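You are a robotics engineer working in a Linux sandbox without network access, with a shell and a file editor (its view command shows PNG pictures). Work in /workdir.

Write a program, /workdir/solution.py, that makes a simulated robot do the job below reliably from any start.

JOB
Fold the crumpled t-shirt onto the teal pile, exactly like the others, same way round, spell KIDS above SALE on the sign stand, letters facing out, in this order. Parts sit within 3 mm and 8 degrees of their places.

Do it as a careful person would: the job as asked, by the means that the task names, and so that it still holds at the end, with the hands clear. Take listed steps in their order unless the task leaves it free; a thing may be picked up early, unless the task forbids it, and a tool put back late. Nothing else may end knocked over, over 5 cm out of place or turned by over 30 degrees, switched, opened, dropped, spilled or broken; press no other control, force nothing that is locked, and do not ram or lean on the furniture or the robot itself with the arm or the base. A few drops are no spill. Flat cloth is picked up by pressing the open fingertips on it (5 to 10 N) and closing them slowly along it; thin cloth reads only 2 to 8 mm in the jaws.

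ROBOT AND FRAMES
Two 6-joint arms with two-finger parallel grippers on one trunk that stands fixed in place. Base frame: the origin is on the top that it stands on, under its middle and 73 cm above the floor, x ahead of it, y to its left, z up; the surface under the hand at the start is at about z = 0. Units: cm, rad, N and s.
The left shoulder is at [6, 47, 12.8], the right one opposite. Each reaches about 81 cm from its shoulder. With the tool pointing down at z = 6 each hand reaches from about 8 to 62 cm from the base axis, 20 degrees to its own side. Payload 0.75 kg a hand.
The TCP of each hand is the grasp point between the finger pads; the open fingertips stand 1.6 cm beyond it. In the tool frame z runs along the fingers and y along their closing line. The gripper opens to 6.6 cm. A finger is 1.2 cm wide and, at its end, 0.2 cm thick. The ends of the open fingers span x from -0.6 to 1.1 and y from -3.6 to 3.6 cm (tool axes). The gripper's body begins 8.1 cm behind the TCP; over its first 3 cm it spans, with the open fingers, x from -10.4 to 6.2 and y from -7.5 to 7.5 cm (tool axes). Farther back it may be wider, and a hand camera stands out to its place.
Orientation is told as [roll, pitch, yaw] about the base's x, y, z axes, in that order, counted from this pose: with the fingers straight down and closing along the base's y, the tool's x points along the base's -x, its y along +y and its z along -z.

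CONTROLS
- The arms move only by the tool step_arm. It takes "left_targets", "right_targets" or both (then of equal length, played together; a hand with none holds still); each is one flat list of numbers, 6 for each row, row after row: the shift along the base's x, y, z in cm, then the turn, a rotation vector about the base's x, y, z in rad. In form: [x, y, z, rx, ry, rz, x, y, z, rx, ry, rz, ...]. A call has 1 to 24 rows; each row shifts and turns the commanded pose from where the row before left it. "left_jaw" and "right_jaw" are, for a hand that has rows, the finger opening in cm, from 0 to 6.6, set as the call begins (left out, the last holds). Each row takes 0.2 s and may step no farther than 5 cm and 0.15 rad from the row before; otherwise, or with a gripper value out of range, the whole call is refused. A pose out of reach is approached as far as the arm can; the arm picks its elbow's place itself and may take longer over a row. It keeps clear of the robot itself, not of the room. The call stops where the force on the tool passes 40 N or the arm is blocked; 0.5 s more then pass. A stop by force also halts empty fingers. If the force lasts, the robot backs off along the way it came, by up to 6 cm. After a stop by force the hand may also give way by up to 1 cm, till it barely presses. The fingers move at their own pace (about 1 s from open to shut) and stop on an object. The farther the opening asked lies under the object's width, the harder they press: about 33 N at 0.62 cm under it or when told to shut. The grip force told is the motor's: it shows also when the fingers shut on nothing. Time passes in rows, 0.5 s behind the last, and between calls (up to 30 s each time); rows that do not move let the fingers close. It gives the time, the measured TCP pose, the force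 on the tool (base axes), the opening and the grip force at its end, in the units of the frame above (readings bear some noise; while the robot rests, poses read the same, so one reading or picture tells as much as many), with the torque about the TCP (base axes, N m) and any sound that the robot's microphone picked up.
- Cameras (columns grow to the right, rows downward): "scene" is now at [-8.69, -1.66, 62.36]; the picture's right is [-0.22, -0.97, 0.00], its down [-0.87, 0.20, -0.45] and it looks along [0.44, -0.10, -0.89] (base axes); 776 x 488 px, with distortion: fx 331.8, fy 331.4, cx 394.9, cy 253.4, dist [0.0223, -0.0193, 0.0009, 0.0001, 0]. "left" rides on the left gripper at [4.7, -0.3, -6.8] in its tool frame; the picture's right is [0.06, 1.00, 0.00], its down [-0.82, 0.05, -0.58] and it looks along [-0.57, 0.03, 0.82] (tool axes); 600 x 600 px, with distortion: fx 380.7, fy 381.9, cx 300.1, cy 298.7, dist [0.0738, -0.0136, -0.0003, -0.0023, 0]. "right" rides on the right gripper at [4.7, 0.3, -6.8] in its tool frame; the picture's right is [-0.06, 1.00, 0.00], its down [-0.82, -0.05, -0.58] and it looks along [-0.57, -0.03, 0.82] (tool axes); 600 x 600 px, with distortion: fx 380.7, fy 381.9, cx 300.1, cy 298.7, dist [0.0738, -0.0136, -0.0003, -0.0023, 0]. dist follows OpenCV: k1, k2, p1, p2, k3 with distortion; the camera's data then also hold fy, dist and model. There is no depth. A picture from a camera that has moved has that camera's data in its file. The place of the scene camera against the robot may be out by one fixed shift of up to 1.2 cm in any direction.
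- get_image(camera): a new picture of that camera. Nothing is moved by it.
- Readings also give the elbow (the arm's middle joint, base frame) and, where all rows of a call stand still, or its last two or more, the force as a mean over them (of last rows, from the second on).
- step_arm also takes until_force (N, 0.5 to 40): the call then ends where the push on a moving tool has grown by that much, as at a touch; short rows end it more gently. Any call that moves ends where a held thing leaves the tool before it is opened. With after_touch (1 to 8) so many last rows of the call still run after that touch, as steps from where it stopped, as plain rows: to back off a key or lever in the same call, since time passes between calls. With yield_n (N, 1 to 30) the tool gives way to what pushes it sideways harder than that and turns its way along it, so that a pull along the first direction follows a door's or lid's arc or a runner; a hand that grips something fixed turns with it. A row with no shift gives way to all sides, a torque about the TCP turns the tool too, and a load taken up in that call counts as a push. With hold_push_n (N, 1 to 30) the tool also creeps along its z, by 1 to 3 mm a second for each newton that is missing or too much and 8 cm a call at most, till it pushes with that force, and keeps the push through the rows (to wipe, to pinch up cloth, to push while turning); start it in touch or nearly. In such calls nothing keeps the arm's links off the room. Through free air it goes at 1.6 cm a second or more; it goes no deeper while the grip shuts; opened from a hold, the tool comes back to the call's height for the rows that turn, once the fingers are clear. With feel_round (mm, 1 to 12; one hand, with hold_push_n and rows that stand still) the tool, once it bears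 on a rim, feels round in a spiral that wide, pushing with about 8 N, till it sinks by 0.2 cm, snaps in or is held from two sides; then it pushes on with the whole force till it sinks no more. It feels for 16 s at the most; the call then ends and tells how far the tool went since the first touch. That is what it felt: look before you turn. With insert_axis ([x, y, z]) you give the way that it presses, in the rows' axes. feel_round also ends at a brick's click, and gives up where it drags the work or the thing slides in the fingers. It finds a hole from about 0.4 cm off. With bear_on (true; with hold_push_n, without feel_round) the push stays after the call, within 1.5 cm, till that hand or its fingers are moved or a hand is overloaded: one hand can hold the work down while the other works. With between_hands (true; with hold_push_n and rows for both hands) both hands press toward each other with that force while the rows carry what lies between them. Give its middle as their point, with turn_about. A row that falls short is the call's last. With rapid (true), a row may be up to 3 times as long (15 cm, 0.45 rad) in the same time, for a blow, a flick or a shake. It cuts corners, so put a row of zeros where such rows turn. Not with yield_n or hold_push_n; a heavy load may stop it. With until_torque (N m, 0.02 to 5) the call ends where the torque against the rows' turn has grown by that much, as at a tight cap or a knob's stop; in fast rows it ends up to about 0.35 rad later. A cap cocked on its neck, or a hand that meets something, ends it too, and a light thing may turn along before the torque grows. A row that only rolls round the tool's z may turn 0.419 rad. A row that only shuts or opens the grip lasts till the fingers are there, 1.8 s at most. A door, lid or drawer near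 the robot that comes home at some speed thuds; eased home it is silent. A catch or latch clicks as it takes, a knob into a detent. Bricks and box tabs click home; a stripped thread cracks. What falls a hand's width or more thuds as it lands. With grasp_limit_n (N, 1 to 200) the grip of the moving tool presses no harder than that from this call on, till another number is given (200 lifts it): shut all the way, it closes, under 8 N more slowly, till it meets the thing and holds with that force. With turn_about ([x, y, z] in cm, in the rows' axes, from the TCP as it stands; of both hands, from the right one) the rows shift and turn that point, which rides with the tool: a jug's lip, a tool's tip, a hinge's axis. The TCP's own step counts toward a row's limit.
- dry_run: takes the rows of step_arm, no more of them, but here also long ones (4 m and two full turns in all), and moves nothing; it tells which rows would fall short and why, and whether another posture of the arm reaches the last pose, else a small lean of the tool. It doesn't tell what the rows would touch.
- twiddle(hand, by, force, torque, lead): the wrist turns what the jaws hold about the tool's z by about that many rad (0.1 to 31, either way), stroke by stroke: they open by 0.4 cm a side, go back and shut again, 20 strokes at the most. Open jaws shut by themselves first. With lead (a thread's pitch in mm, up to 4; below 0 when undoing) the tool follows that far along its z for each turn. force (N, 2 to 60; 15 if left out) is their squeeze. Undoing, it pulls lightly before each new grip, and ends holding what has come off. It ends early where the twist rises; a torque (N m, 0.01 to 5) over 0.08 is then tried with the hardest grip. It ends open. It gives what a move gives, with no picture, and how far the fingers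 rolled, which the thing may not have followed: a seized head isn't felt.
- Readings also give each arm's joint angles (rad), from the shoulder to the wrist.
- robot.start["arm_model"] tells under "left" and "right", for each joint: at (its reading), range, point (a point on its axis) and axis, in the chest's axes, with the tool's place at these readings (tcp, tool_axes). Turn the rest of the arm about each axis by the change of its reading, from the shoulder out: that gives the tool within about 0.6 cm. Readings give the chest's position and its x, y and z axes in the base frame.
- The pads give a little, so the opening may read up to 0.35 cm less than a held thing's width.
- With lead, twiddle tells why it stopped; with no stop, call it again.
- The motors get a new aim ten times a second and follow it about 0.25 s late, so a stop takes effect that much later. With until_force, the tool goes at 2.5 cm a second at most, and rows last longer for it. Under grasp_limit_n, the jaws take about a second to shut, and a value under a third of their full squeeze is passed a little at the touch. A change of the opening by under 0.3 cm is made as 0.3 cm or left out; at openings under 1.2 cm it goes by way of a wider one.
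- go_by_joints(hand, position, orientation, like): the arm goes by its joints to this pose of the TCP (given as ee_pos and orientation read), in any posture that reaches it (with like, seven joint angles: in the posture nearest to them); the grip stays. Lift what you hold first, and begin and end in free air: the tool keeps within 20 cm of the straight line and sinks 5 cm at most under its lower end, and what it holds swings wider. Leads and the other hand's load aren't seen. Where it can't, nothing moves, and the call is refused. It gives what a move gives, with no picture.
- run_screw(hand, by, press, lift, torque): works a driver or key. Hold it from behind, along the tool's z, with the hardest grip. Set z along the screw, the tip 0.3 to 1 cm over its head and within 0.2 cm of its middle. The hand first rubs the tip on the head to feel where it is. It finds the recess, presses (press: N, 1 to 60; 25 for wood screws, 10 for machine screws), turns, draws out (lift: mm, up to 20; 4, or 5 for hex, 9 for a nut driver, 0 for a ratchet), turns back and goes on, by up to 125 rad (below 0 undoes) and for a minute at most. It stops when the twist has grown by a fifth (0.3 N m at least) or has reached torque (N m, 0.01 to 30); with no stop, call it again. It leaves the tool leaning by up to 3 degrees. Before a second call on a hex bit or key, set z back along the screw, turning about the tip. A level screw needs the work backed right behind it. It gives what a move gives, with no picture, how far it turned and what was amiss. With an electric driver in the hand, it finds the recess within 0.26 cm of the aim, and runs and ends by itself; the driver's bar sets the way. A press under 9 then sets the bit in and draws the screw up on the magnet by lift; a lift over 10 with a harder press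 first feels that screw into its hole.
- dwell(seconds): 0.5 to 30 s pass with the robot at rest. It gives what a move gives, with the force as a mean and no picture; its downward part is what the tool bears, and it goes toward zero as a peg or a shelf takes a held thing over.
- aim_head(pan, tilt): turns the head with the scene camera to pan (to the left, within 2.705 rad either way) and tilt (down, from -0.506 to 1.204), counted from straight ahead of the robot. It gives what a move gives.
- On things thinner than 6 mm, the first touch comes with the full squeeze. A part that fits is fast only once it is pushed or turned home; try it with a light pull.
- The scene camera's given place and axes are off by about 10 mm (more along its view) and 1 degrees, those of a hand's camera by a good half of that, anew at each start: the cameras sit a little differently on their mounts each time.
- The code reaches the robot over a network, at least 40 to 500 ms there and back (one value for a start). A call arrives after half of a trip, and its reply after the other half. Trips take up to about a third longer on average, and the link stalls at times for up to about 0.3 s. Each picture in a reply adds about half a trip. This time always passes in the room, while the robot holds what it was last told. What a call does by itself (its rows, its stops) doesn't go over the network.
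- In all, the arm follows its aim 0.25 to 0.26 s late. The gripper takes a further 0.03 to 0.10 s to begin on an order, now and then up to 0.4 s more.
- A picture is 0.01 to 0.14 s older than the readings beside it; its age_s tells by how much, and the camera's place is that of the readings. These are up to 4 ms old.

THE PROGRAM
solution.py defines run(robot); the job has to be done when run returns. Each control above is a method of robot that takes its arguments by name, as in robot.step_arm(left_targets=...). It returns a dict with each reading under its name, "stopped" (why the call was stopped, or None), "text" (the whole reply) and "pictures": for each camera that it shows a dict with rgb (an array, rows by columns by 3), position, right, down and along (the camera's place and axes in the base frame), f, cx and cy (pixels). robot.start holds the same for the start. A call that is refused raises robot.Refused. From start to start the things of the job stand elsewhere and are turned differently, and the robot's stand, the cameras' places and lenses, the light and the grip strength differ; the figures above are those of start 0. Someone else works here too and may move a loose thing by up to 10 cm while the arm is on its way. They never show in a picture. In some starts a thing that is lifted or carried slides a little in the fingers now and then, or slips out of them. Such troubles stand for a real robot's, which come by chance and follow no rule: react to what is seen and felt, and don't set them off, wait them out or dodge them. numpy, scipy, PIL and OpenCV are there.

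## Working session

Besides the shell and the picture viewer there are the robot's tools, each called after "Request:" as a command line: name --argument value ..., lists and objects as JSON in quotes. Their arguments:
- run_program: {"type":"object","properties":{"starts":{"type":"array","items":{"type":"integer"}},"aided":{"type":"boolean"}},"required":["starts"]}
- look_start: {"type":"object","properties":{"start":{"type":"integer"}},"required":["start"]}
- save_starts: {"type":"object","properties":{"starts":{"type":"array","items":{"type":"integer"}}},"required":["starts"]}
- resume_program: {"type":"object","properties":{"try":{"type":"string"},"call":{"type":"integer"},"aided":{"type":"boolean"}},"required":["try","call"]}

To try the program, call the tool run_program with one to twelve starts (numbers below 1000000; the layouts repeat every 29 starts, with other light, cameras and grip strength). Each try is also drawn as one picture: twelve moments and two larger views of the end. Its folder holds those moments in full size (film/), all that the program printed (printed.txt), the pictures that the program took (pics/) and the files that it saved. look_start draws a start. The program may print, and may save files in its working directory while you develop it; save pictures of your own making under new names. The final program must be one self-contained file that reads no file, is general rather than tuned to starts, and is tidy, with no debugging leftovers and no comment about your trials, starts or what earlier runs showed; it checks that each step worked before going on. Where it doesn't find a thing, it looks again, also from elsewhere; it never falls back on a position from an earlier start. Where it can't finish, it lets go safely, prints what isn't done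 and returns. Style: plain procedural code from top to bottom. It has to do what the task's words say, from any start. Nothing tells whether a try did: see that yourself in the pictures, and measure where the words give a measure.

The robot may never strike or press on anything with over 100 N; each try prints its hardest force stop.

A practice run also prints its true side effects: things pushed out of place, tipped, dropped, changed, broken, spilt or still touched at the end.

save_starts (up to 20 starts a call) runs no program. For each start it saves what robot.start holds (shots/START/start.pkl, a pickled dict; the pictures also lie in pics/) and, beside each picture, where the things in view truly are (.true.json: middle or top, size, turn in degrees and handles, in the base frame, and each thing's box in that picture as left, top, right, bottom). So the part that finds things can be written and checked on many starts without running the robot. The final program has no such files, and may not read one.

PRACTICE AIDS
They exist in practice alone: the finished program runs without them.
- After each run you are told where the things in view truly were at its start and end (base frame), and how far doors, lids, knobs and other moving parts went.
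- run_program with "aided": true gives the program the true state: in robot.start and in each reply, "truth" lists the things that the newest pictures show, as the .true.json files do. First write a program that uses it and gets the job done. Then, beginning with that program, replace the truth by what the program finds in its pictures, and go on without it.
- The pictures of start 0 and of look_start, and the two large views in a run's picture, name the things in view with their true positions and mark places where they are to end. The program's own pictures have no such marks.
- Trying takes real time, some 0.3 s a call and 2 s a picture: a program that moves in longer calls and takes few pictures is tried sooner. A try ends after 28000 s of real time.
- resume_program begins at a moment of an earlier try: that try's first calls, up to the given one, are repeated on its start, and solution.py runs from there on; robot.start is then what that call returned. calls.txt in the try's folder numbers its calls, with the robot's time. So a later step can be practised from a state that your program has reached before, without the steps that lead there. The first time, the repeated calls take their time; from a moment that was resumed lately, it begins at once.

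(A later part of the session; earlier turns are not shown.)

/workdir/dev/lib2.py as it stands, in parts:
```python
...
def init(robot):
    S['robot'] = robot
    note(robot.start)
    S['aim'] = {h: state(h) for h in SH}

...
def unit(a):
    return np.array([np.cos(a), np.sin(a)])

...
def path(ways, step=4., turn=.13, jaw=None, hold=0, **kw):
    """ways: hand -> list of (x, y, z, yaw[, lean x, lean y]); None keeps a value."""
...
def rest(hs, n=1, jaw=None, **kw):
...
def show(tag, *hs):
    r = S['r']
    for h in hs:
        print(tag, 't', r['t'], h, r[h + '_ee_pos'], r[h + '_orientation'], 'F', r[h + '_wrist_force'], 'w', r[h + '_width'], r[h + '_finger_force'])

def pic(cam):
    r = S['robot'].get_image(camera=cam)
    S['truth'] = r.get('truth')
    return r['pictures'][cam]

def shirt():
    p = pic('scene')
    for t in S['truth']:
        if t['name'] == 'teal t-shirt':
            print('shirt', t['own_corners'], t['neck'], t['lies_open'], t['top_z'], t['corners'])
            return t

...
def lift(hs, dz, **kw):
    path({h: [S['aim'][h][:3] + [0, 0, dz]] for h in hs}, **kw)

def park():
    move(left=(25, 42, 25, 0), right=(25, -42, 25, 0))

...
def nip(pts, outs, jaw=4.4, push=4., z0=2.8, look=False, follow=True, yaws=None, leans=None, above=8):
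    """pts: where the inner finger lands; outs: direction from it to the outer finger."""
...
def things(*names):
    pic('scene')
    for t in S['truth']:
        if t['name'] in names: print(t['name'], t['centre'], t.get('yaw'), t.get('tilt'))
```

```bash
cd /workdir; ls dev tmp runs; cat tmp/common.py; cat tmp/show.py; cat tmp/top.py
```

```text
dev:
e1.py
e10.py
e11.py
e12.py
e13.py
e14.py
e15.py
e16.py
e17.py
e18.py
e19.py
e2.py
e3.py
e4.py
e5.py
e6.py
e7.py
e8.py
e9.py
lib0.py
lib1.py
lib2.py

runs:
003_start4
004_start4
005_start0
005_start1
005_start3
005_start7
006_start7
007_start7
008_start7
009_start0
009_start21
009_start9
010_start7
011_start7
012_start7
013_start7
014_start7
015_start7
016_start7
017_start7
018_start7
019_start7
020_start7
021_start7
022_start7

tmp:
common.py
fit0.py
fit1.py
m.png
m0.png
m1.png
m2.png
m3.png
m4.png
show.py
top.py
import pickle, numpy as np, cv2, json
def Kd(p):
    return np.array([[p['f'],0,p['cx']],[0,p.get('fy',p['f']),p['cy']],[0,0,1.]]), np.array(p.get('dist',[0]*5),float)
def project(p,P):
    P=np.asarray(P,float).reshape(-1,3)
    R=np.array([p['right'],p['down'],p['along']],float)
    c=(P-np.array(p['position']))@R.T
    x=c[:,0]/c[:,2];y=c[:,1]/c[:,2]
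    k1,k2,p1,p2,k3=p['dist']
    r2=x*x+y*y;rad=1+k1*r2+k2*r2*r2+k3*r2**3
    xd=x*rad+2*p1*x*y+p2*(r2+2*x*x);yd=y*rad+p1*(r2+2*y*y)+2*p2*x*y
    return np.stack([p['f']*xd+p['cx'],p['fy']*yd+p['cy']],1)
def ortho(p,x0,x1,y0,y1,res=0.2,z=0):
    xs=np.arange(x1,x0,-res);ys=np.arange(y1,y0,-res)
    X,Y=np.meshgrid(xs,ys,indexing='ij')
    uv=project(p,np.stack([X.ravel(),Y.ravel(),np.full(X.size,z)],1)).reshape(*X.shape,2).astype(np.float32)
    return cv2.remap(np.ascontiguousarray(p['rgb']),uv[...,0],uv[...,1],cv2.INTER_CUBIC)
def loadpic(path):
    p=json.load(open(path+'.json'));p['rgb']=cv2.imread(path+'.png')[:,:,::-1].copy()
    for k in ['position','right','down','along','dist']: p[k]=np.array(p[k],float)
    return p
def save(name,im): cv2.imwrite('/workdir/tmp/'+name+'.png',np.ascontiguousarray(im[:,:,::-1]) if im.ndim==3 else im)
def grid(ims,n):
    ims=list(ims)
    while len(ims)%n: ims.append(np.zeros_like(ims[0]))
    return np.vstack([np.hstack(ims[i:i+n]) for i in range(0,len(ims),n)])
import sys,glob
from common import *
d=sys.argv[1]; 
if d=='last': d=sorted(glob.glob('/workdir/runs/*'))[-1]
else: d='/workdir/runs/'+d
cams=sys.argv[2].split(',') if len(sys.argv)>2 else ['scene']
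a=int(sys.argv[3]) if len(sys.argv)>3 else 1
b=int(sys.argv[4]) if len(sys.argv)>4 else 9999
n=int(sys.argv[5]) if len(sys.argv)>5 else 3
W=1500//n; H=int(W*.66)
ims=[]
for f in sorted(glob.glob(d+'/pics/*.png'),key=lambda f:int(f.split('/')[-1].split('_')[0])):
    k,c=f.split('/')[-1][:-4].split('_')[:2]
    if c in cams and a<=int(k)<=b:
        im=cv2.imread(f)[:,:,::-1]
        if c=='scene': im=im[:,18:758]
        else: im=im[:396]
        im=cv2.resize(im,(W,H),interpolation=cv2.INTER_AREA)
        cv2.putText(im,k+c[0],(4,18),0,.6,(255,255,0),2); ims.append(im)
save('m',grid(ims,n))
import sys,glob
from common import *
d=sys.argv[1]
d=sorted(glob.glob('/workdir/runs/*'))[-1] if d=='last' else '/workdir/runs/'+d
a=int(sys.argv[2]); res=float(sys.argv[3]) if len(sys.argv)>3 else .12
x0,x1,y0,y1=[float(v) for v in sys.argv[4].split(',')] if len(sys.argv)>4 else (4,62,-32,18)
ims=[]
for f in sorted(glob.glob(d+'/pics/*scene.png'),key=lambda f:int(f.split('/')[-1].split('_')[0]))[a:]:
    im=ortho(loadpic(f[:-4]),x0,x1,y0,y1,res,.5)
    for x in range(10,70,10): cv2.putText(im,'-'+str(x),(0,int((x1-x)/res)+4),0,.4,(255,255,0))
    for y in range(-60,70,10): cv2.putText(im,'|'+str(y),(int((y1-y)/res),10),0,.4,(255,255,0))
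    ims.append(im)
save('m',grid(ims,min(len(ims),1600//im.shape[1])))
```

```bash
cd /workdir; cat shots/7/pics/000_scene.true.json | head -c 6000; ls shots/7/pics runs/022_start7 runs/022_start7/film runs/022_start7/pics | head -150
```

```text
{"time_s": 0.0, "things": [{"name": "teal t-shirt", "centre": [30.2, -8.1, 3.0], "corners": [[32.0, 1.5, 0.3], [21.4, -9.5, 0.9], [30.1, -19.0, 1.1], [41.6, -4.1, 0.8]], "top_z": 9.8, "own_corners": [[31.0, -15.2, 0.2], [30.4, -9.7, 0.1], [40.4, -4.5, 0.1], [22.7, -14.1, 0.1]], "lies_open": 0.2, "neck": [32.9, 0.6, 0.4], "box": [381, 186, 479, 267]}, {"name": "sign stand", "centre": [31.8, 18.2, 2.7], "size": [13.6, 9.2, 5.3], "yaw": -34.0, "tilt": 0, "foot_top_z": [0.0, 5.3], "box": [258, 183, 340, 263]}, {"name": "letter block", "centre": [37.7, -41.7, 2.0], "size": [2.4, 2.2, 3.0], "yaw": 80.0, "tilt": 0, "foot_top_z": [0.5, 3.5], "box": [570, 183, 588, 200]}, {"name": "letter block", "centre": [33.1, -45.6, 2.0], "size": [2.4, 2.2, 3.0], "yaw": -87.0, "tilt": 0, "foot_top_z": [0.5, 3.5], "box": [592, 199, 614, 217]}, {"name": "letter block", "centre": [39.9, -50.8, 2.0], "size": [2.4, 2.2, 3.0], "yaw": -99.0, "tilt": 0, "foot_top_z": [0.5, 3.5], "box": [607, 174, 627, 191]}, {"name": "letter block", "centre": [33.1, -35.2, 2.0], "size": [2.4, 2.2, 3.0], "yaw": -83.0, "tilt": 0, "foot_top_z": [0.5, 3.5], "box": [545, 201, 564, 219]}, {"name": "letter block", "centre": [25.7, -50.7, 1.5], "size": [2.4, 2.2, 3.0], "yaw": -174.0, "tilt": 0, "foot_top_z": [0.0, 3.0], "box": [627, 230, 650, 248]}, {"name": "letter block", "centre": [39.9, -45.6, 2.0], "size": [2.4, 2.2, 3.0], "yaw": -83.0, "tilt": 0, "foot_top_z": [0.5, 3.5], "box": [584, 174, 604, 192]}, {"name": "letter block", "centre": [33.1, -40.4, 2.0], "size": [2.4, 2.2,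 3.0], "yaw": -99.0, "tilt": 0, "foot_top_z": [0.5, 3.5], "box": [570, 200, 588, 218]}, {"name": "letter block", "centre": [39.9, -35.2, 2.0], "size": [2.4, 2.2, 3.0], "yaw": -99.0, "tilt": 0, "foot_top_z": [0.5, 3.5], "box": [539, 176, 556, 193]}, {"name": "folded teal t-shirt", "centre": [32.3, 42.5, 3.1], "size": [18.9, 22.9, 2.1], "yaw": -89.0, "tilt": 0, "foot_top_z": [2.1, 4.2], "box": [125, 181, 234, 275]}, {"name": "folded teal t-shirt", "centre": [32.5, 42.1, 1.0], "size": [18.9, 22.9, 2.1], "yaw": -90.0, "tilt": 0, "foot_top_z": [-0.2, 2.2], "box": [134, 193, 240, 280]}, {"name": "sorting tub", "centre": [60.3, 36.1, 3.0], "size": [29.0, 22.0, 6.0], "yaw": -95.0, "tilt": 0, "foot_top_z": [0.0, 6.0], "box": [156, 83, 304, 170]}, {"name": "letter tray", "centre": [36.5, -43.0, 0.6], "size": [22.0, 14.0, 1.1], "yaw": -90.0, "tilt": 0, "foot_top_z": [0.0, 1.1], "box": [527, 172, 644, 229]}, {"name": "orange shorts", "centre": [56.7, -47.9, 3.6], "corners": [[65.6, -35.4, 2.1], [49.9, -33.0, 5.0], [51.0, -57.3, 1.9], [66.6, -59.9, 1.4]], "top_z": 9.9, "own_corners": [[61.5, -51.9, 0.5], [59.5, -40.9, 0.5], [61.8, -39.2, 3.0], [65.8, -52.2, 0.9]], "lies_open": 0.19, "neck": [57.5, -39.4, 4.9], "box": [523, 83, 642, 152]}]}runs/022_start7:
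calls.txt
film
film.png
log.txt
pics
printed.txt
solution.py

runs/022_start7/film:
00_227s.png
01_227s.png
02_227s.png
03_239s.png
04_239s.png
05_245s.png
06_245s.png
07_248s.png
08_248s.png
09_256s.png
10_256s.png
11_256s.png

runs/022_start7/pics:
175_scene.json
175_scene.png
181_left.json
181_left.png
182_right.json
182_right.png
185_left.json
185_left.png
186_right.json
186_right.png
188_scene.json
188_scene.png
189_left.json
189_left.png
190_right.json
190_right.png
192_scene.json
192_scene.png
193_left.json
193_left.png
194_right.json
194_right.png
198_scene.json
198_scene.png

shots/7/pics:
000_left.json
000_left.png
000_left.true.json
000_right.json
000_right.png
000_right.true.json
000_scene.json
000_scene.png
000_scene.true.json
```

View /workdir/start0/pics/000_scene.png

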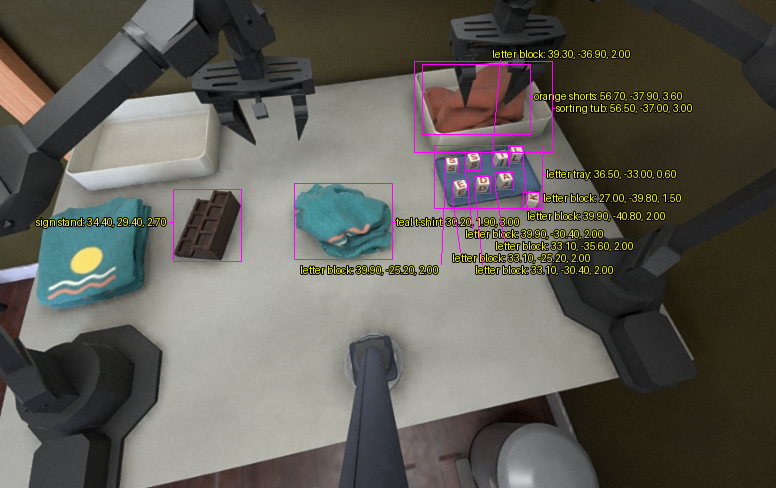

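```bash
cd /workdir/tmp; python show.py 022_start7 scene 1 999 2; cat ../runs/022_start7/log.txt; tail -30 ../runs/022_start7/calls.txt | cut -c1-160; cat ../runs/022_start7/printed.txt | head -50
```

```text
down t 237.3 left [18.34, -0.53, 2.07] [0.194, -0.005, -3.14] F [-0.9, 2.8, 8.6] w 4.78 0.0
down t 237.3 right [18.11, -17.63, 2.42] [-0.194, -0.01, 3.138] F [-0.2, 1.0, 1.0] w 4.84 0.1
shut t 239.4 left [18.45, -2.77, 1.75] [0.192, -0.004, -3.142] F [-1.5, 5.4, 4.7] w 0.6 24.1
shut t 239.4 right [17.99, -15.39, 1.97] [-0.19, -0.012, 3.142] F [-1.1, -2.8, 4.5] w 0.31 29.4
low t 247.9 left [55.13, -1.81, 3.4] [-0.825, -0.117, 0.038] F [-7.3, 4.5, 1.5] w 0.57 22.4
low t 247.9 right [54.93, -15.87, 3.66] [0.689, 0.003, 0.005] F [-5.9, -2.6, -0.3] w 0.29 29.6
SHORT left [52.  5. 14.] [52.26  5.36 12.14] []
shirt [[56.9, -21.1, 0.6], [57.3, -0.5, 1.1], [48.3, -2.5, 0.8], [46.8, -17.9, 2.2]] [57.6, -5.0, 0.7] 0.32 4.7 [[38.7, 2.6, 0.9], [38.4, -18.4, 1.8], [56.9, -21.1, 0.6], [58.1, 2.5, 0.6]]
126 215.6 s step_arm
127 216.8 s step_arm
128 219.1 s step_arm
129 221.3 s step_arm
130 222.8 s step_arm
131 224.0 s step_arm
132 226.8 s step_arm
133 227.0 s get_image
134 232.7 s step_arm
135 233.6 s step_arm
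136 234.8 s step_arm
137 236.1 s step_arm
138 237.3 s step_arm
139 237.4 s get_image
140 237.7 s get_image
141 239.4 s step_arm
142 239.5 s get_image
143 239.7 s get_image
144 244.6 s step_arm
145 244.8 s get_image
146 245.0 s get_image
147 245.2 s get_image
148 247.9 s step_arm
149 248.0 s get_image
150 248.2 s get_image
151 248.4 s get_image
152 250.4 s step_arm
153 252.9 s step_arm
154 256.0 s step_arm
155 256.1 s get_image
```

View /workdir/tmp/m.png

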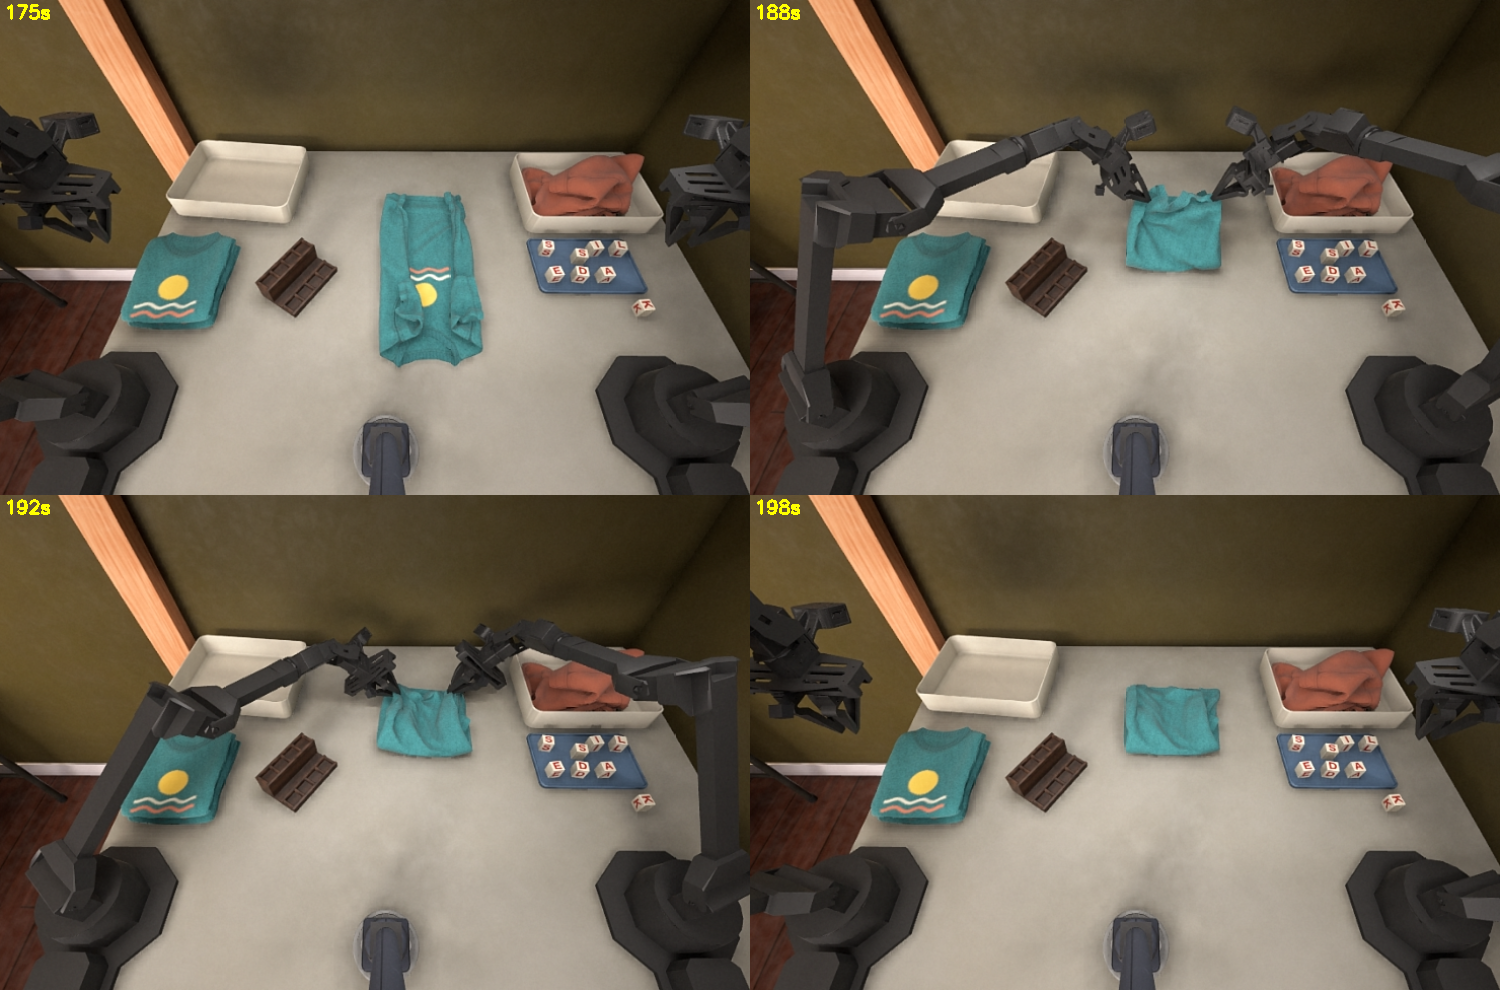

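```bash
cd /workdir; for i in 12 13 14 15; do echo "#### e$i"; cat dev/e$i.py; done
```

```text
#### e12

def run(robot):
    init(robot)
    H = ('left',)
    nip({'left': (30.6, -8.8)}, {'left': 0.}, jaw=5.6, z0=3.2, look=True)
    path({'left': [(29, -8.8, 9), (25, -8.8, 17), (20, -8.8, 24), (20, -8.8, 31)]}, step=3)
    show('up', *H)
    pic('scene'); pic('left')
    yaw = S['aim']['left'][3]
    path({'left': [(34, 10, 33), (41, 42.5, 32, -np.pi / 2 if yaw < 0 else np.pi / 2)]}, step=3, hold=3)
    show('over', *H)
    pic('scene'); pic('left')
    path({'left': [(41, 42.5, 25.5)]}, step=2)
    pic('scene')
    path({'left': [(37, 42.5, 22), (32, 42.5, 18)]}, step=2)
    pic('scene')
    path({'left': [(27, 42.5, 13), (23, 42.5, 7.5)]}, step=2)
    show('low', *H)
    pic('scene'); pic('left')
    rest(H, jaw=3.5)
    lift(H, 10)
    move(left=(30, 10, 25, 0))
    shirt()
#### e13

def things(*names):
    pic('scene')
    for t in S['truth']:
        if t['name'] in names: print(t['name'], t['centre'], t.get('yaw'), t.get('tilt'))

def run(robot):
    init(robot)
    H = ('right',)
    nip({'right': (24.5, -15.3)}, {'right': -Y}, jaw=5.6, z0=3.2, look=True)
    path({'right': [(24.5, -17, 2.8), (24.5, -28, 2.8)]}, step=1.5)
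    show('dragged', *H)
    pic('right')
    rest(H, jaw=3.5)
    lift(H, 10)
    move(right=(25, -42, 25, 0))
    shirt()
    H = ('left',)
    nip({'left': (24.5, -14)}, {'left': Y}, jaw=5.6, z0=3.2, look=True)
    path({'left': [(24.5, -12, 2.8), (24.5, 4, 2.8)]}, step=1.5)
    show('dragged', *H)
    pic('left')
    rest(H, jaw=3.5)
    lift(H, 10)
    move(left=(25, 42, 25, 0))
    shirt()
    yaw = np.radians(-34)
    n = unit(yaw + Y)
    c = np.array([31.8, 18.2])
    for side in (1, -1):
        pass
    path({'left': [(*c, 12, yaw)]}, jaw=6.6)
    pic('left')
    things('sign stand', 'folded teal t-shirt')
    path({'left': [(32, 29, 12, 0)]}, jaw=0)
    path({'left': [(32, 29.5, 3.5, 0)]}, step=2)
    for i in range(3):
        path({'left': [(32, 31.5 + 2 * i, 3.5, 0)]}, step=.5, until_force=20)
        show('push pile', *H)
    path({'left': [(32, 29.5, 3.5, 0)]}, step=2)
    for i in range(3):
        path({'left': [(32, 27 - 2 * i, 3.5, 0)]}, step=.5, until_force=20)
        show('push stand', *H)
    lift(H, 10)
    move(left=(20, 55, 25, 0))
    things('sign stand', 'folded teal t-shirt')
#### e14

def run(robot):
    init(robot)
    H = ('left', 'right')
    c = -9.4
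    def both(l, w, c, lean=.3):
        return {'left': [(x, c + w, z, None, 0, -lean) for x, z in l], 'right': [(x, c - w, z, None, 0, lean) for x, z in l]}
    nip({'left': (54.2, c + 6.6), 'right': (54.2, c - 6.6)}, {'left': np.pi / 4, 'right': -np.pi / 4}, jaw=4.6)
    path(both([(50, 8), (43, 14.5), (36.5, 18), (29, 12.5), (23, 6.5), (19.5, 3.8)], 6.8, c), step=3)
    show('low', *H)
    pic('scene')
    rest(H, jaw=3)
    path(both([(17.5, 4), (17, 10)], 7.5, c), step=2)
    park()
    shirt()
    yaw = np.radians(-34)
    g = np.array([31.8, 18.2]) - 2.6 * unit(yaw - Y)
    path({'left': [(*g, 12, yaw)]}, jaw=6.6)
    path({'left': [(*g, 4, yaw)]}, step=2)
    pic('left')
    rest(['left'], 1, jaw=0)
    show('stand', 'left')
    path({'left': [(*g, 7)]}, step=1)
    pic('left')
    path({'left': [(14, 21, 7, -Y), (14, 21, 3.8)]}, step=2)
    rest(['left'], 1, jaw=6.6)
    lift(['left'], 10)
    path({'left': [(32.3, 55, 12, -Y), (32.3, 55, 2.2)]})
    things('sign stand', 'folded teal t-shirt')
    path({'left': [(32.3, 50, 2.2)]}, step=1)
    pic('left')
    path({'left': [(32.3, 22.5, 2.2)]}, step=1.2)
    show('pushed', 'left')
    path({'left': [(32.3, 25, 3), (32.3, 25, 12)]})
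    park()
    things('sign stand', 'folded teal t-shirt')
#### e15

def run(robot):
    init(robot)
    H = ('left', 'right')
    def both(l, o, a, w=7., lean=.2):
        return {h: [(*(o + x * unit(a) + s * w * unit(a + Y)), z, a + s * Y, *(-s * lean * unit(a + Y))) for x, z in l] for h, s in (('left', 1), ('right', -1))}
    o, a = np.array([33.6, -7.8]), np.radians(6)
    w = both([(-3.2, 0)], o, a)
    path(both([(-1, 12)], o, a))
    nip({h: w[h][0][:2] for h in H}, {h: a for h in H}, jaw=4.8, z0=3.2, yaws={h: w[h][0][3] for h in H}, leans={h: (0, 0) for h in H}, look=True)
    path(both([(-5, 6), (-12, 19), (-12, 30)], o, a), step=3)
    show('up', *H)
    pic('scene')
    o, a = np.array([31., 12.9]), np.radians(-7)
    path(both([(13.5, 30)], o, a), step=3, hold=2)
    pic('scene'); pic('left')
    path(both([(13.5, 25), (3, 16)], o, a), step=2)
    pic('scene')
    path(both([(-5, 8.5), (-8.2, 7)], o, a), step=2)
    show('low', *H)
    pic('scene'); pic('left')
    rest(H, jaw=3.5)
    path(both([(-12.5, 7.5), (-12.5, 14)], o, a), step=2)
    park()
    shirt()
    things('folded teal t-shirt')
```

```bash
cd /workdir; cat > dev/e20.py <<'EOF'

def run(robot):
    init(robot)
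    H = ('left', 'right')
    L = ['left']
    yaw = np.radians(-34)
    g = np.array([31.8, 18.2]) - 2.6 * unit(yaw - Y)
    path({'left': [(*g, 12, yaw)]}, jaw=6.6)
    path({'left': [(*g, 4, yaw)]}, step=2)
    rest(L, 1, jaw=0)
    show('stand', 'left')
    path({'left': [(*g, 7)]}, step=1)
    path({'left': [(12.5, 25, 7, -Y), (12.5, 25, 3.8)]}, step=2)
    rest(L, 1, jaw=6.6)
    lift(L, 10)
    path({'left': [(32.3, 55, 12, -Y), (32.3, 55, 2.2)]})
    things('sign stand', 'folded teal t-shirt')
    path({'left': [(32.3, 50, 2.2), (32.3, 33, 2.2)]}, step=1.2)
    things('folded teal t-shirt')
    path({'left': [(32.3, 36, 3), (32.3, 36, 12), (47, 23, 12, 0), (47, 23, 2.2), (38.5, 23, 2.2)]}, step=2)
    things('folded teal t-shirt')
    path({'left': [(42, 23, 3), (42, 23, 12), (26.5, 36, 12, -Y), (26.5, 36, 2.2)]}, step=3)
    path({'left': [(26.5, 1.2, 2.2)]}, step=1.2)
    show('pushed', 'left')
    path({'left': [(26.5, 4, 3), (26.5, 4, 12)]})
    park()
    things('sign stand', 'folded teal t-shirt')
    shirt()
EOF
cat dev/lib2.py dev/e20.py > solution.py
```

```text
(no output)
```

Request:
resume_program --try "022_start7" --call 155 --aided true

```text
start 7: the program ran to its end; ended at 302 s after 21 calls; force stops 0; side effects: sale tee pile was pushed out of place; picture: runs/023_start7/film.png
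truly, at the start (base frame, cm): teal t-shirt middle [30.2, -8.1, 3.0], its own corners (two of the hem, then the upper outer ends) [[31.0, -15.2, 0.2], [30.4, -9.7, 0.1], [40.4, -4.5, 0.1], [22.7, -14.1, 0.1]], the middle of its top edge [32.9, 0.6, 0.4], 20% lying open; sign stand middle [31.8, 18.2, 2.7], turned -34.0 degrees; letter block middle [37.7, -41.7, 2.0], turned 80.0 degrees; letter block middle [33.1, -45.6, 2.0], turned -87.0 degrees; letter block middle [39.9, -50.8, 2.0], turned -99.0 degrees; letter block middle [33.1, -35.2, 2.0], turned -83.0 degrees; letter block middle [25.7, -50.7, 1.5], turned -174.0 degrees; letter block middle [39.9, -45.6, 2.0], turned -83.0 degrees; letter block middle [33.1, -40.4, 2.0], turned -99.0 degrees; letter block middle [39.9, -35.2, 2.0], turned -99.0 degrees; folded teal t-shirt middle [32.3, 42.5, 3.1], turned -89.0 degrees; folded teal t-shirt middle [32.5, 42.1, 1.0], turned -90.0 degrees; sorting tub middle [60.3, 36.1, 3.0], turned -95.0 degrees; letter tray middle [36.5, -43.0, 0.6], turned -90.0 degrees; orange shorts middle [56.7, -47.9, 3.6], its own corners (two of the hem, then the upper outer ends) [[61.5, -51.9, 0.5], [59.5, -40.9, 0.5], [61.8, -39.2, 3.0], [65.8, -52.2, 0.9]], the middle of its top edge [57.5, -39.4, 4.9], 19% lying open
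truly, at the end (base frame, cm): teal t-shirt middle [47.2, -7.5, 1.4], its own corners (two of the hem, then the upper outer ends) [[56.9, -21.1, 0.6], [57.3, -0.5, 1.0], [48.3, -2.5, 0.8], [46.8, -17.9, 2.2]], the middle of its top edge [57.6, -5.0, 0.7], 31% lying open; sign stand middle [9.5, 24.7, 2.7], turned -91.0 degrees; letter block middle [37.7, -41.7, 2.0], turned 80.0 degrees; letter block middle [33.1, -45.6, 2.0], turned -87.0 degrees; letter block middle [39.9, -50.8, 2.0], turned -99.0 degrees; letter block middle [33.1, -35.2, 2.0], turned -83.0 degrees; letter block middle [25.7, -50.7, 1.5], turned -174.0 degrees; letter block middle [39.9, -45.6, 2.0], turned -83.0 degrees; letter block middle [33.1, -40.4, 2.0], turned -99.0 degrees; letter block middle [39.9, -35.2, 2.0], turned -99.0 degrees; letter tray middle [36.5, -43.0, 0.6], turned -90.0 degrees; orange shorts middle [56.7, -47.9, 3.6], its own corners (two of the hem, then the upper outer ends) [[61.5, -51.9, 0.5], [59.5, -40.9, 0.5], [61.8, -39.2, 3.0], [65.8, -52.2, 0.9]], the middle of its top edge [57.5, -39.4, 4.9], 19% lying open; folded teal t-shirt middle [25.8, -9.1, 3.1], turned -96.0 degrees; sorting tub middle [56.5, -47.0, 3.0], turned -90.0 degrees; folded teal t-shirt middle [26.9, -8.3, 1.0], turned -94.0 degrees; sorting tub middle [60.5, 36.1, 3.0], turned -95.0 degrees
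```

```bash
cd /workdir/tmp; python show.py last scene 1 999 3; cat $(ls -d ../runs/* | tail -1)/log.txt; tail -1 $(ls -d ../runs/* | tail -1)/calls.txt
```

```text
stand t 261.3 left [32.95, 20.64, 3.9] [0.002, 0.002, -0.591] F [0.6, 0.7, 3.5] w 3.59 29.4
sign stand [9.5, 24.7, 2.7] -91.0 0
folded teal t-shirt [32.3, 42.5, 3.1] -89.0 0
folded teal t-shirt [32.5, 42.1, 1.0] -90.0 0
folded teal t-shirt [32.0, 23.7, 1.0] -95.0 0
folded teal t-shirt [31.4, 23.3, 3.1] -96.0 0
folded teal t-shirt [26.6, 23.4, 1.0] -92.0 0
folded teal t-shirt [25.6, 22.7, 3.1] -93.0 0
pushed t 296.6 left [26.79, 1.93, 2.23] [0.003, 0.003, -1.56] F [-2.2, 6.9, 5.3] w 6.58 0.1
SHORT left [26.5  4.  12. ] [25.99  4.49 10.26] []
sign stand [9.5, 24.7, 2.7] -91.0 0
folded teal t-shirt [25.8, -9.1, 3.1] -96.0 0
folded teal t-shirt [26.9, -8.3, 1.0] -94.0 0
shirt [[56.9, -21.1, 0.6], [57.3, -0.5, 1.0], [48.3, -2.5, 0.8], [46.8, -17.9, 2.2]] [57.6, -5.0, 0.7] 0.31 4.6 [[38.6, 2.3, 0.8], [38.4, -18.4, 1.8], [56.9, -21.1, 0.6], [58.1, 2.5, 0.6]]
176 301.7 s get_image
```

View /workdir/tmp/m.png

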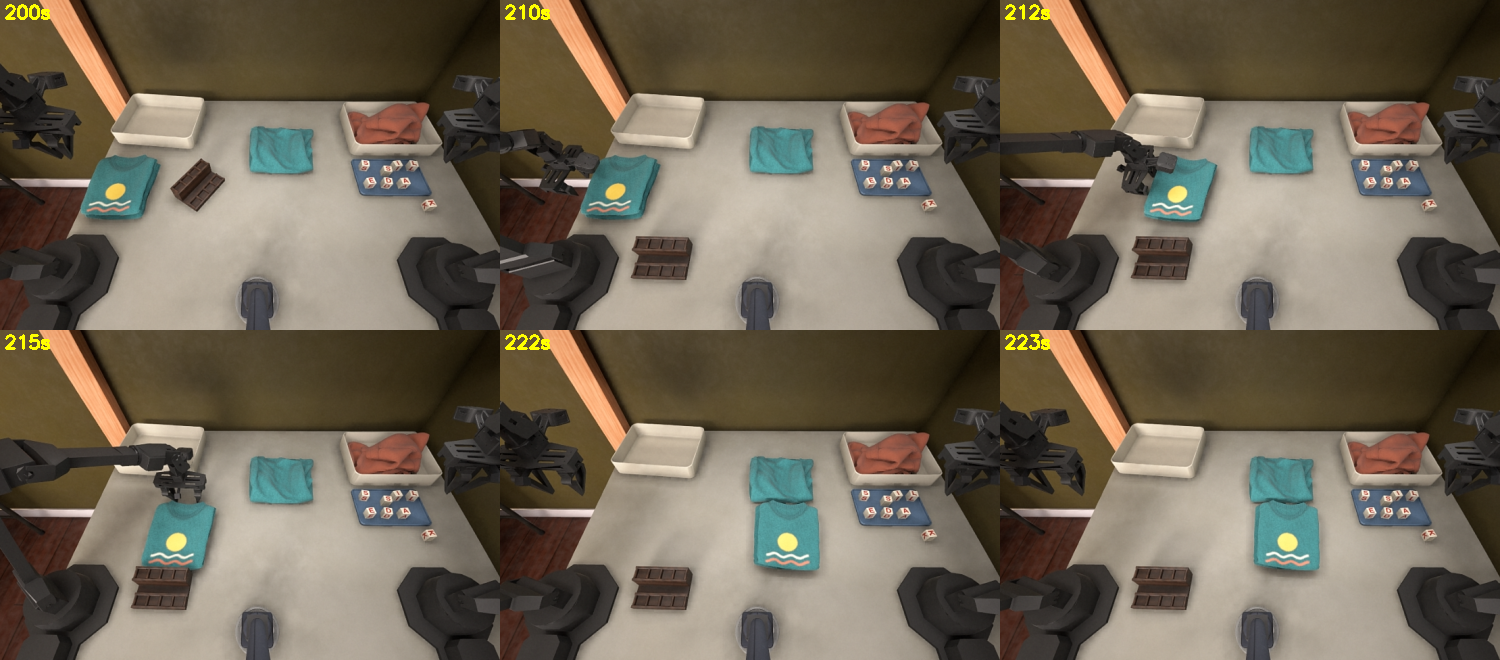

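```bash
cd /workdir; cat > dev/e21.py <<'EOF'

def run(robot):
    init(robot)
    H = ('left', 'right')
    c = -8.1
    def both(l, c):
        return {'left': [(x, c + w, z, -a, lx, -ly) for x, z, w, a, lx, ly in l], 'right': [(x, c - w, z, a, lx, ly) for x, z, w, a, lx, ly in l]}
    path(both([(41, 14, 12, 0, 0, .3)], c))
    nip({'left': (40.8, c + 6.6), 'right': (40.8, c - 6.6)}, {'left': Y, 'right': -Y}, jaw=5, yaws={'left': 0, 'right': 0}, leans={'left': (0, -.2), 'right': (0, .2)}, look=True, z0=2.6)
    path(both([(40.8, 5, 7, 0, 0, .3), (40, 8.5, 7.3, 0, 0, .4)], c), step=2.5)
    pic('scene')
    c = -9.1
    path(both([(30, 8.5, 7.3, 0, 0, .4)], c), step=2)
    pic('scene')
    path(both([(20, 7.5, 7.3, 0, 0, .4), (16.5, 6.2, 7.3, 0, 0, .4)], c), step=2)
    show('low', *H)
    pic('scene'); pic('left'); pic('right')
    rest(H, jaw=2)
    path(both([(16.5, 7.5, 12, 0, 0, .4), (18, 14, 14, 0, 0, .4)], c), step=2)
    park()
    shirt()
    things('folded teal t-shirt')
    path({'left': [(30, -4, 24, 0, 0, -.2)]})
    pic('left')
    park()
EOF
cat dev/lib2.py dev/e21.py > solution.py
```

```text
(no output)
```

Request:
resume_program --try "023_start7" --call 176 --aided true

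```text
start 7: the program ran to its end; ended at 330 s after 25 calls; force stops 0; side effects: sale tee pile was pushed out of place; sale tee pile was pushed out of place; picture: runs/024_start7/film.png
truly, at the start (base frame, cm): teal t-shirt middle [30.2, -8.1, 3.0], its own corners (two of the hem, then the upper outer ends) [[31.0, -15.2, 0.2], [30.4, -9.7, 0.1], [40.4, -4.5, 0.1], [22.7, -14.1, 0.1]], the middle of its top edge [32.9, 0.6, 0.4], 20% lying open; sign stand middle [31.8, 18.2, 2.7], turned -34.0 degrees; letter block middle [37.7, -41.7, 2.0], turned 80.0 degrees; letter block middle [33.1, -45.6, 2.0], turned -87.0 degrees; letter block middle [39.9, -50.8, 2.0], turned -99.0 degrees; letter block middle [33.1, -35.2, 2.0], turned -83.0 degrees; letter block middle [25.7, -50.7, 1.5], turned -174.0 degrees; letter block middle [39.9, -45.6, 2.0], turned -83.0 degrees; letter block middle [33.1, -40.4, 2.0], turned -99.0 degrees; letter block middle [39.9, -35.2, 2.0], turned -99.0 degrees; folded teal t-shirt middle [32.3, 42.5, 3.1], turned -89.0 degrees; folded teal t-shirt middle [32.5, 42.1, 1.0], turned -90.0 degrees; sorting tub middle [60.3, 36.1, 3.0], turned -95.0 degrees; letter tray middle [36.5, -43.0, 0.6], turned -90.0 degrees; orange shorts middle [56.7, -47.9, 3.6], its own corners (two of the hem, then the upper outer ends) [[61.5, -51.9, 0.5], [59.5, -40.9, 0.5], [61.8, -39.2, 3.0], [65.8, -52.2, 0.9]], the middle of its top edge [57.5, -39.4, 4.9], 19% lying open
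truly, at the end (base frame, cm): teal t-shirt middle [22.2, -4.5, 2.8], its own corners (two of the hem, then the upper outer ends) [[31.7, -18.7, 0.8], [32.0, 1.7, 1.1], [23.3, 0.2, 1.6], [22.2, -15.3, 5.2]], the middle of its top edge [31.6, -2.6, 0.7], 31% lying open; sign stand middle [9.5, 24.7, 2.7], turned -91.0 degrees; letter block middle [37.7, -41.7, 2.0], turned 80.0 degrees; letter block middle [33.1, -45.6, 2.0], turned -87.0 degrees; letter block middle [39.9, -50.8, 2.0], turned -99.0 degrees; letter block middle [33.1, -35.2, 2.0], turned -83.0 degrees; letter block middle [25.7, -50.7, 1.5], turned -174.0 degrees; letter block middle [39.9, -45.6, 2.0], turned -83.0 degrees; letter block middle [33.1, -40.4, 2.0], turned -99.0 degrees; letter block middle [39.9, -35.2, 2.0], turned -99.0 degrees; letter tray middle [36.5, -43.0, 0.6], turned -90.0 degrees; orange shorts middle [56.7, -47.9, 3.6], its own corners (two of the hem, then the upper outer ends) [[61.5, -51.9, 0.5], [59.5, -40.9, 0.5], [61.8, -39.2, 3.0], [65.8, -52.2, 0.9]], the middle of its top edge [57.5, -39.4, 4.9], 19% lying open; folded teal t-shirt middle [7.7, -14.1, 3.1], turned -76.0 degrees; sorting tub middle [56.5, -47.0, 3.0], turned -90.0 degrees; folded teal t-shirt middle [15.2, -9.6, 1.0], turned -80.0 degrees; sorting tub middle [60.5, 36.1, 3.0], turned -95.0 degrees
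```

```bash
cd /workdir/tmp; python show.py last scene,left 1 999 3; cat $(ls -d ../runs/* | tail -1)/log.txt; tail -1 $(ls -d ../runs/* | tail -1)/calls.txt
```

```text
down t 308.1 left [40.92, 1.15, 2.16] [-0.199, -0.014, 0.01] F [-0.9, 1.5, 5.0] w 4.99 0.6
down t 308.1 right [40.8, -17.37, 2.11] [0.196, -0.009, -0.011] F [0.5, -0.2, 4.4] w 4.97 0.0
shut t 310.7 left [41.23, -1.17, 2.3] [-0.201, -0.014, 0.014] F [-4.5, 6.4, 6.4] w 0.65 19.1
shut t 310.7 right [40.93, -14.94, 2.32] [0.199, -0.016, -0.017] F [-2.4, -3.5, 6.7] w 0.68 23.7
low t 317.2 left [17.23, -1.29, 5.3] [-0.372, 0.044, 0.007] F [2.8, -4.9, -1.1] w 0.62 19.0
low t 317.2 right [16.82, -16.62, 6.53] [0.393, -0.01, -0.026] F [4.0, 3.7, 2.7] w 0.65 22.2
shirt [[31.7, -18.7, 0.8], [32.0, 1.7, 1.1], [23.3, 0.2, 1.6], [22.2, -15.3, 5.2]] [31.6, -2.6, 0.7] 0.31 7.1 [[12.9, 4.9, 1.1], [13.3, -14.2, 4.6], [32.4, -18.3, 1.5], [32.8, 4.7, 0.4]]
folded teal t-shirt [7.7, -14.1, 3.1] -76.0 0
folded teal t-shirt [15.2, -9.6, 1.0] -80.0 0
201 330.2 s step_arm
```

View /workdir/tmp/m.png

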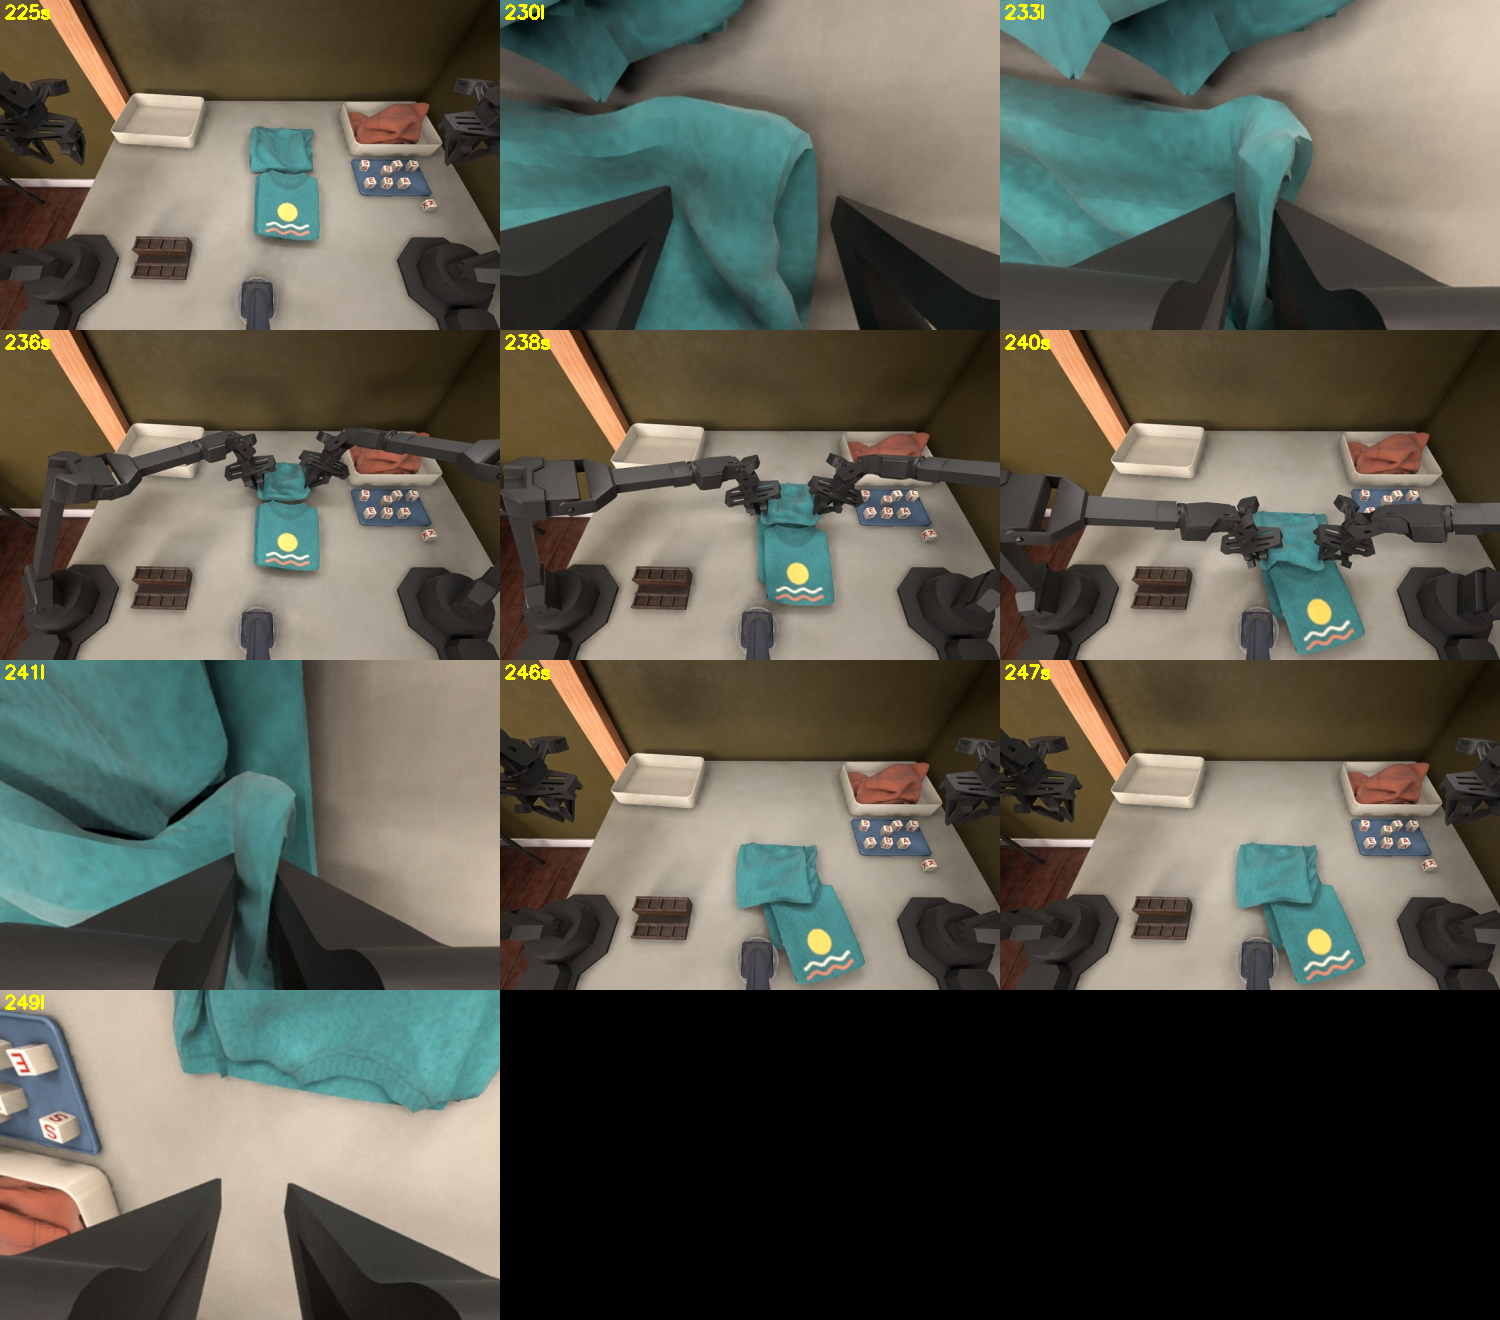

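```bash
cd /workdir; cat > dev/e22.py <<'EOF'

def run(robot):
    init(robot)
    H = ('left', 'right')
    c = -8.1
    def both(l, c):
        return {'left': [(x, c + w, z, -a, lx, -ly) for x, z, w, a, lx, ly in l], 'right': [(x, c - w, z, a, lx, ly) for x, z, w, a, lx, ly in l]}
    path(both([(41, 14, 12, 0, 0, .3)], c))
    nip({'left': (40.8, c + 6.6), 'right': (40.8, c - 6.6)}, {'left': Y, 'right': -Y}, jaw=5, yaws={'left': 0, 'right': 0}, leans={'left': (0, -.2), 'right': (0, .2)}, z0=2.6)
    path(both([(41.5, 6, 7.3, .2, 0, .5), (45, 14, 7.8, .7, 0, 1.), (48, 22, 8, 1.2, 0, 1.1), (48, 27, 8, 1.3, 0, 1.1)], c), step=2.5)
    show('up', *H)
    pic('scene'); pic('left')
    c = -9.1
    path(both([(41, 27, 8, 1.3, 0, 1.1), (39, 23, 8, 1.3, 0, 1.1)], c), step=2)
    show('touch', *H)
    pic('scene')
    path(both([(30, 18, 8, 1, 0, 1.)], c), step=2)
    pic('scene')
    path(both([(22, 11.5, 8, .5, 0, .8), (17.3, 7, 7.8, 0, 0, .6)], c), step=2)
    show('low', *H)
    pic('scene'); pic('left'); pic('right')
    rest(H, jaw=2)
    path(both([(17.3, 9.5, 11, 0, 0, .6), (18, 14, 14, 0, 0, .4)], c), step=2)
    park()
    shirt()
    things('folded teal t-shirt')
    path({'left': [(22, -4, 26, 0, 0, -.2)]})
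    pic('left')
    park()
EOF
cat dev/lib2.py dev/e22.py > solution.py
```

```text
(no output)
```

Request:
resume_program --try "023_start7" --call 176 --aided true

```text
start 7: the program ran to its end; ended at 335 s after 24 calls; force stops 0; side effects: sale tee pile was pushed out of place; picture: runs/025_start7/film.png
truly, at the start (base frame, cm): teal t-shirt middle [30.2, -8.1, 3.0], its own corners (two of the hem, then the upper outer ends) [[31.0, -15.2, 0.2], [30.4, -9.7, 0.1], [40.4, -4.5, 0.1], [22.7, -14.1, 0.1]], the middle of its top edge [32.9, 0.6, 0.4], 20% lying open; sign stand middle [31.8, 18.2, 2.7], turned -34.0 degrees; letter block middle [37.7, -41.7, 2.0], turned 80.0 degrees; letter block middle [33.1, -45.6, 2.0], turned -87.0 degrees; letter block middle [39.9, -50.8, 2.0], turned -99.0 degrees; letter block middle [33.1, -35.2, 2.0], turned -83.0 degrees; letter block middle [25.7, -50.7, 1.5], turned -174.0 degrees; letter block middle [39.9, -45.6, 2.0], turned -83.0 degrees; letter block middle [33.1, -40.4, 2.0], turned -99.0 degrees; letter block middle [39.9, -35.2, 2.0], turned -99.0 degrees; folded teal t-shirt middle [32.3, 42.5, 3.1], turned -89.0 degrees; folded teal t-shirt middle [32.5, 42.1, 1.0], turned -90.0 degrees; sorting tub middle [60.3, 36.1, 3.0], turned -95.0 degrees; letter tray middle [36.5, -43.0, 0.6], turned -90.0 degrees; orange shorts middle [56.7, -47.9, 3.6], its own corners (two of the hem, then the upper outer ends) [[61.5, -51.9, 0.5], [59.5, -40.9, 0.5], [61.8, -39.2, 3.0], [65.8, -52.2, 0.9]], the middle of its top edge [57.5, -39.4, 4.9], 19% lying open
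truly, at the end (base frame, cm): teal t-shirt middle [23.6, -8.6, 5.4], its own corners (two of the hem, then the upper outer ends) [[33.7, -21.6, 3.1], [34.6, -1.7, 5.2], [24.8, -3.7, 4.9], [23.5, -19.3, 5.9]], the middle of its top edge [32.9, -6.7, 4.8], 33% lying open; sign stand middle [9.5, 24.7, 2.7], turned -91.0 degrees; letter block middle [37.7, -41.7, 2.0], turned 80.0 degrees; letter block middle [33.1, -45.6, 2.0], turned -87.0 degrees; letter block middle [39.9, -50.8, 2.0], turned -99.0 degrees; letter block middle [33.1, -35.2, 2.0], turned -83.0 degrees; letter block middle [25.7, -50.7, 1.5], turned -174.0 degrees; letter block middle [39.9, -45.6, 2.0], turned -83.0 degrees; letter block middle [33.1, -40.4, 2.0], turned -99.0 degrees; letter block middle [39.9, -35.2, 2.0], turned -99.0 degrees; letter tray middle [36.5, -43.0, 0.6], turned -90.0 degrees; orange shorts middle [56.7, -47.9, 3.6], its own corners (two of the hem, then the upper outer ends) [[61.5, -51.9, 0.5], [59.5, -40.9, 0.5], [61.8, -39.2, 3.0], [65.8, -52.2, 0.9]], the middle of its top edge [57.5, -39.4, 4.9], 19% lying open; sorting tub middle [56.5, -47.0, 3.0], turned -90.0 degrees; sorting tub middle [60.5, 36.1, 3.0], turned -95.0 degrees
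```

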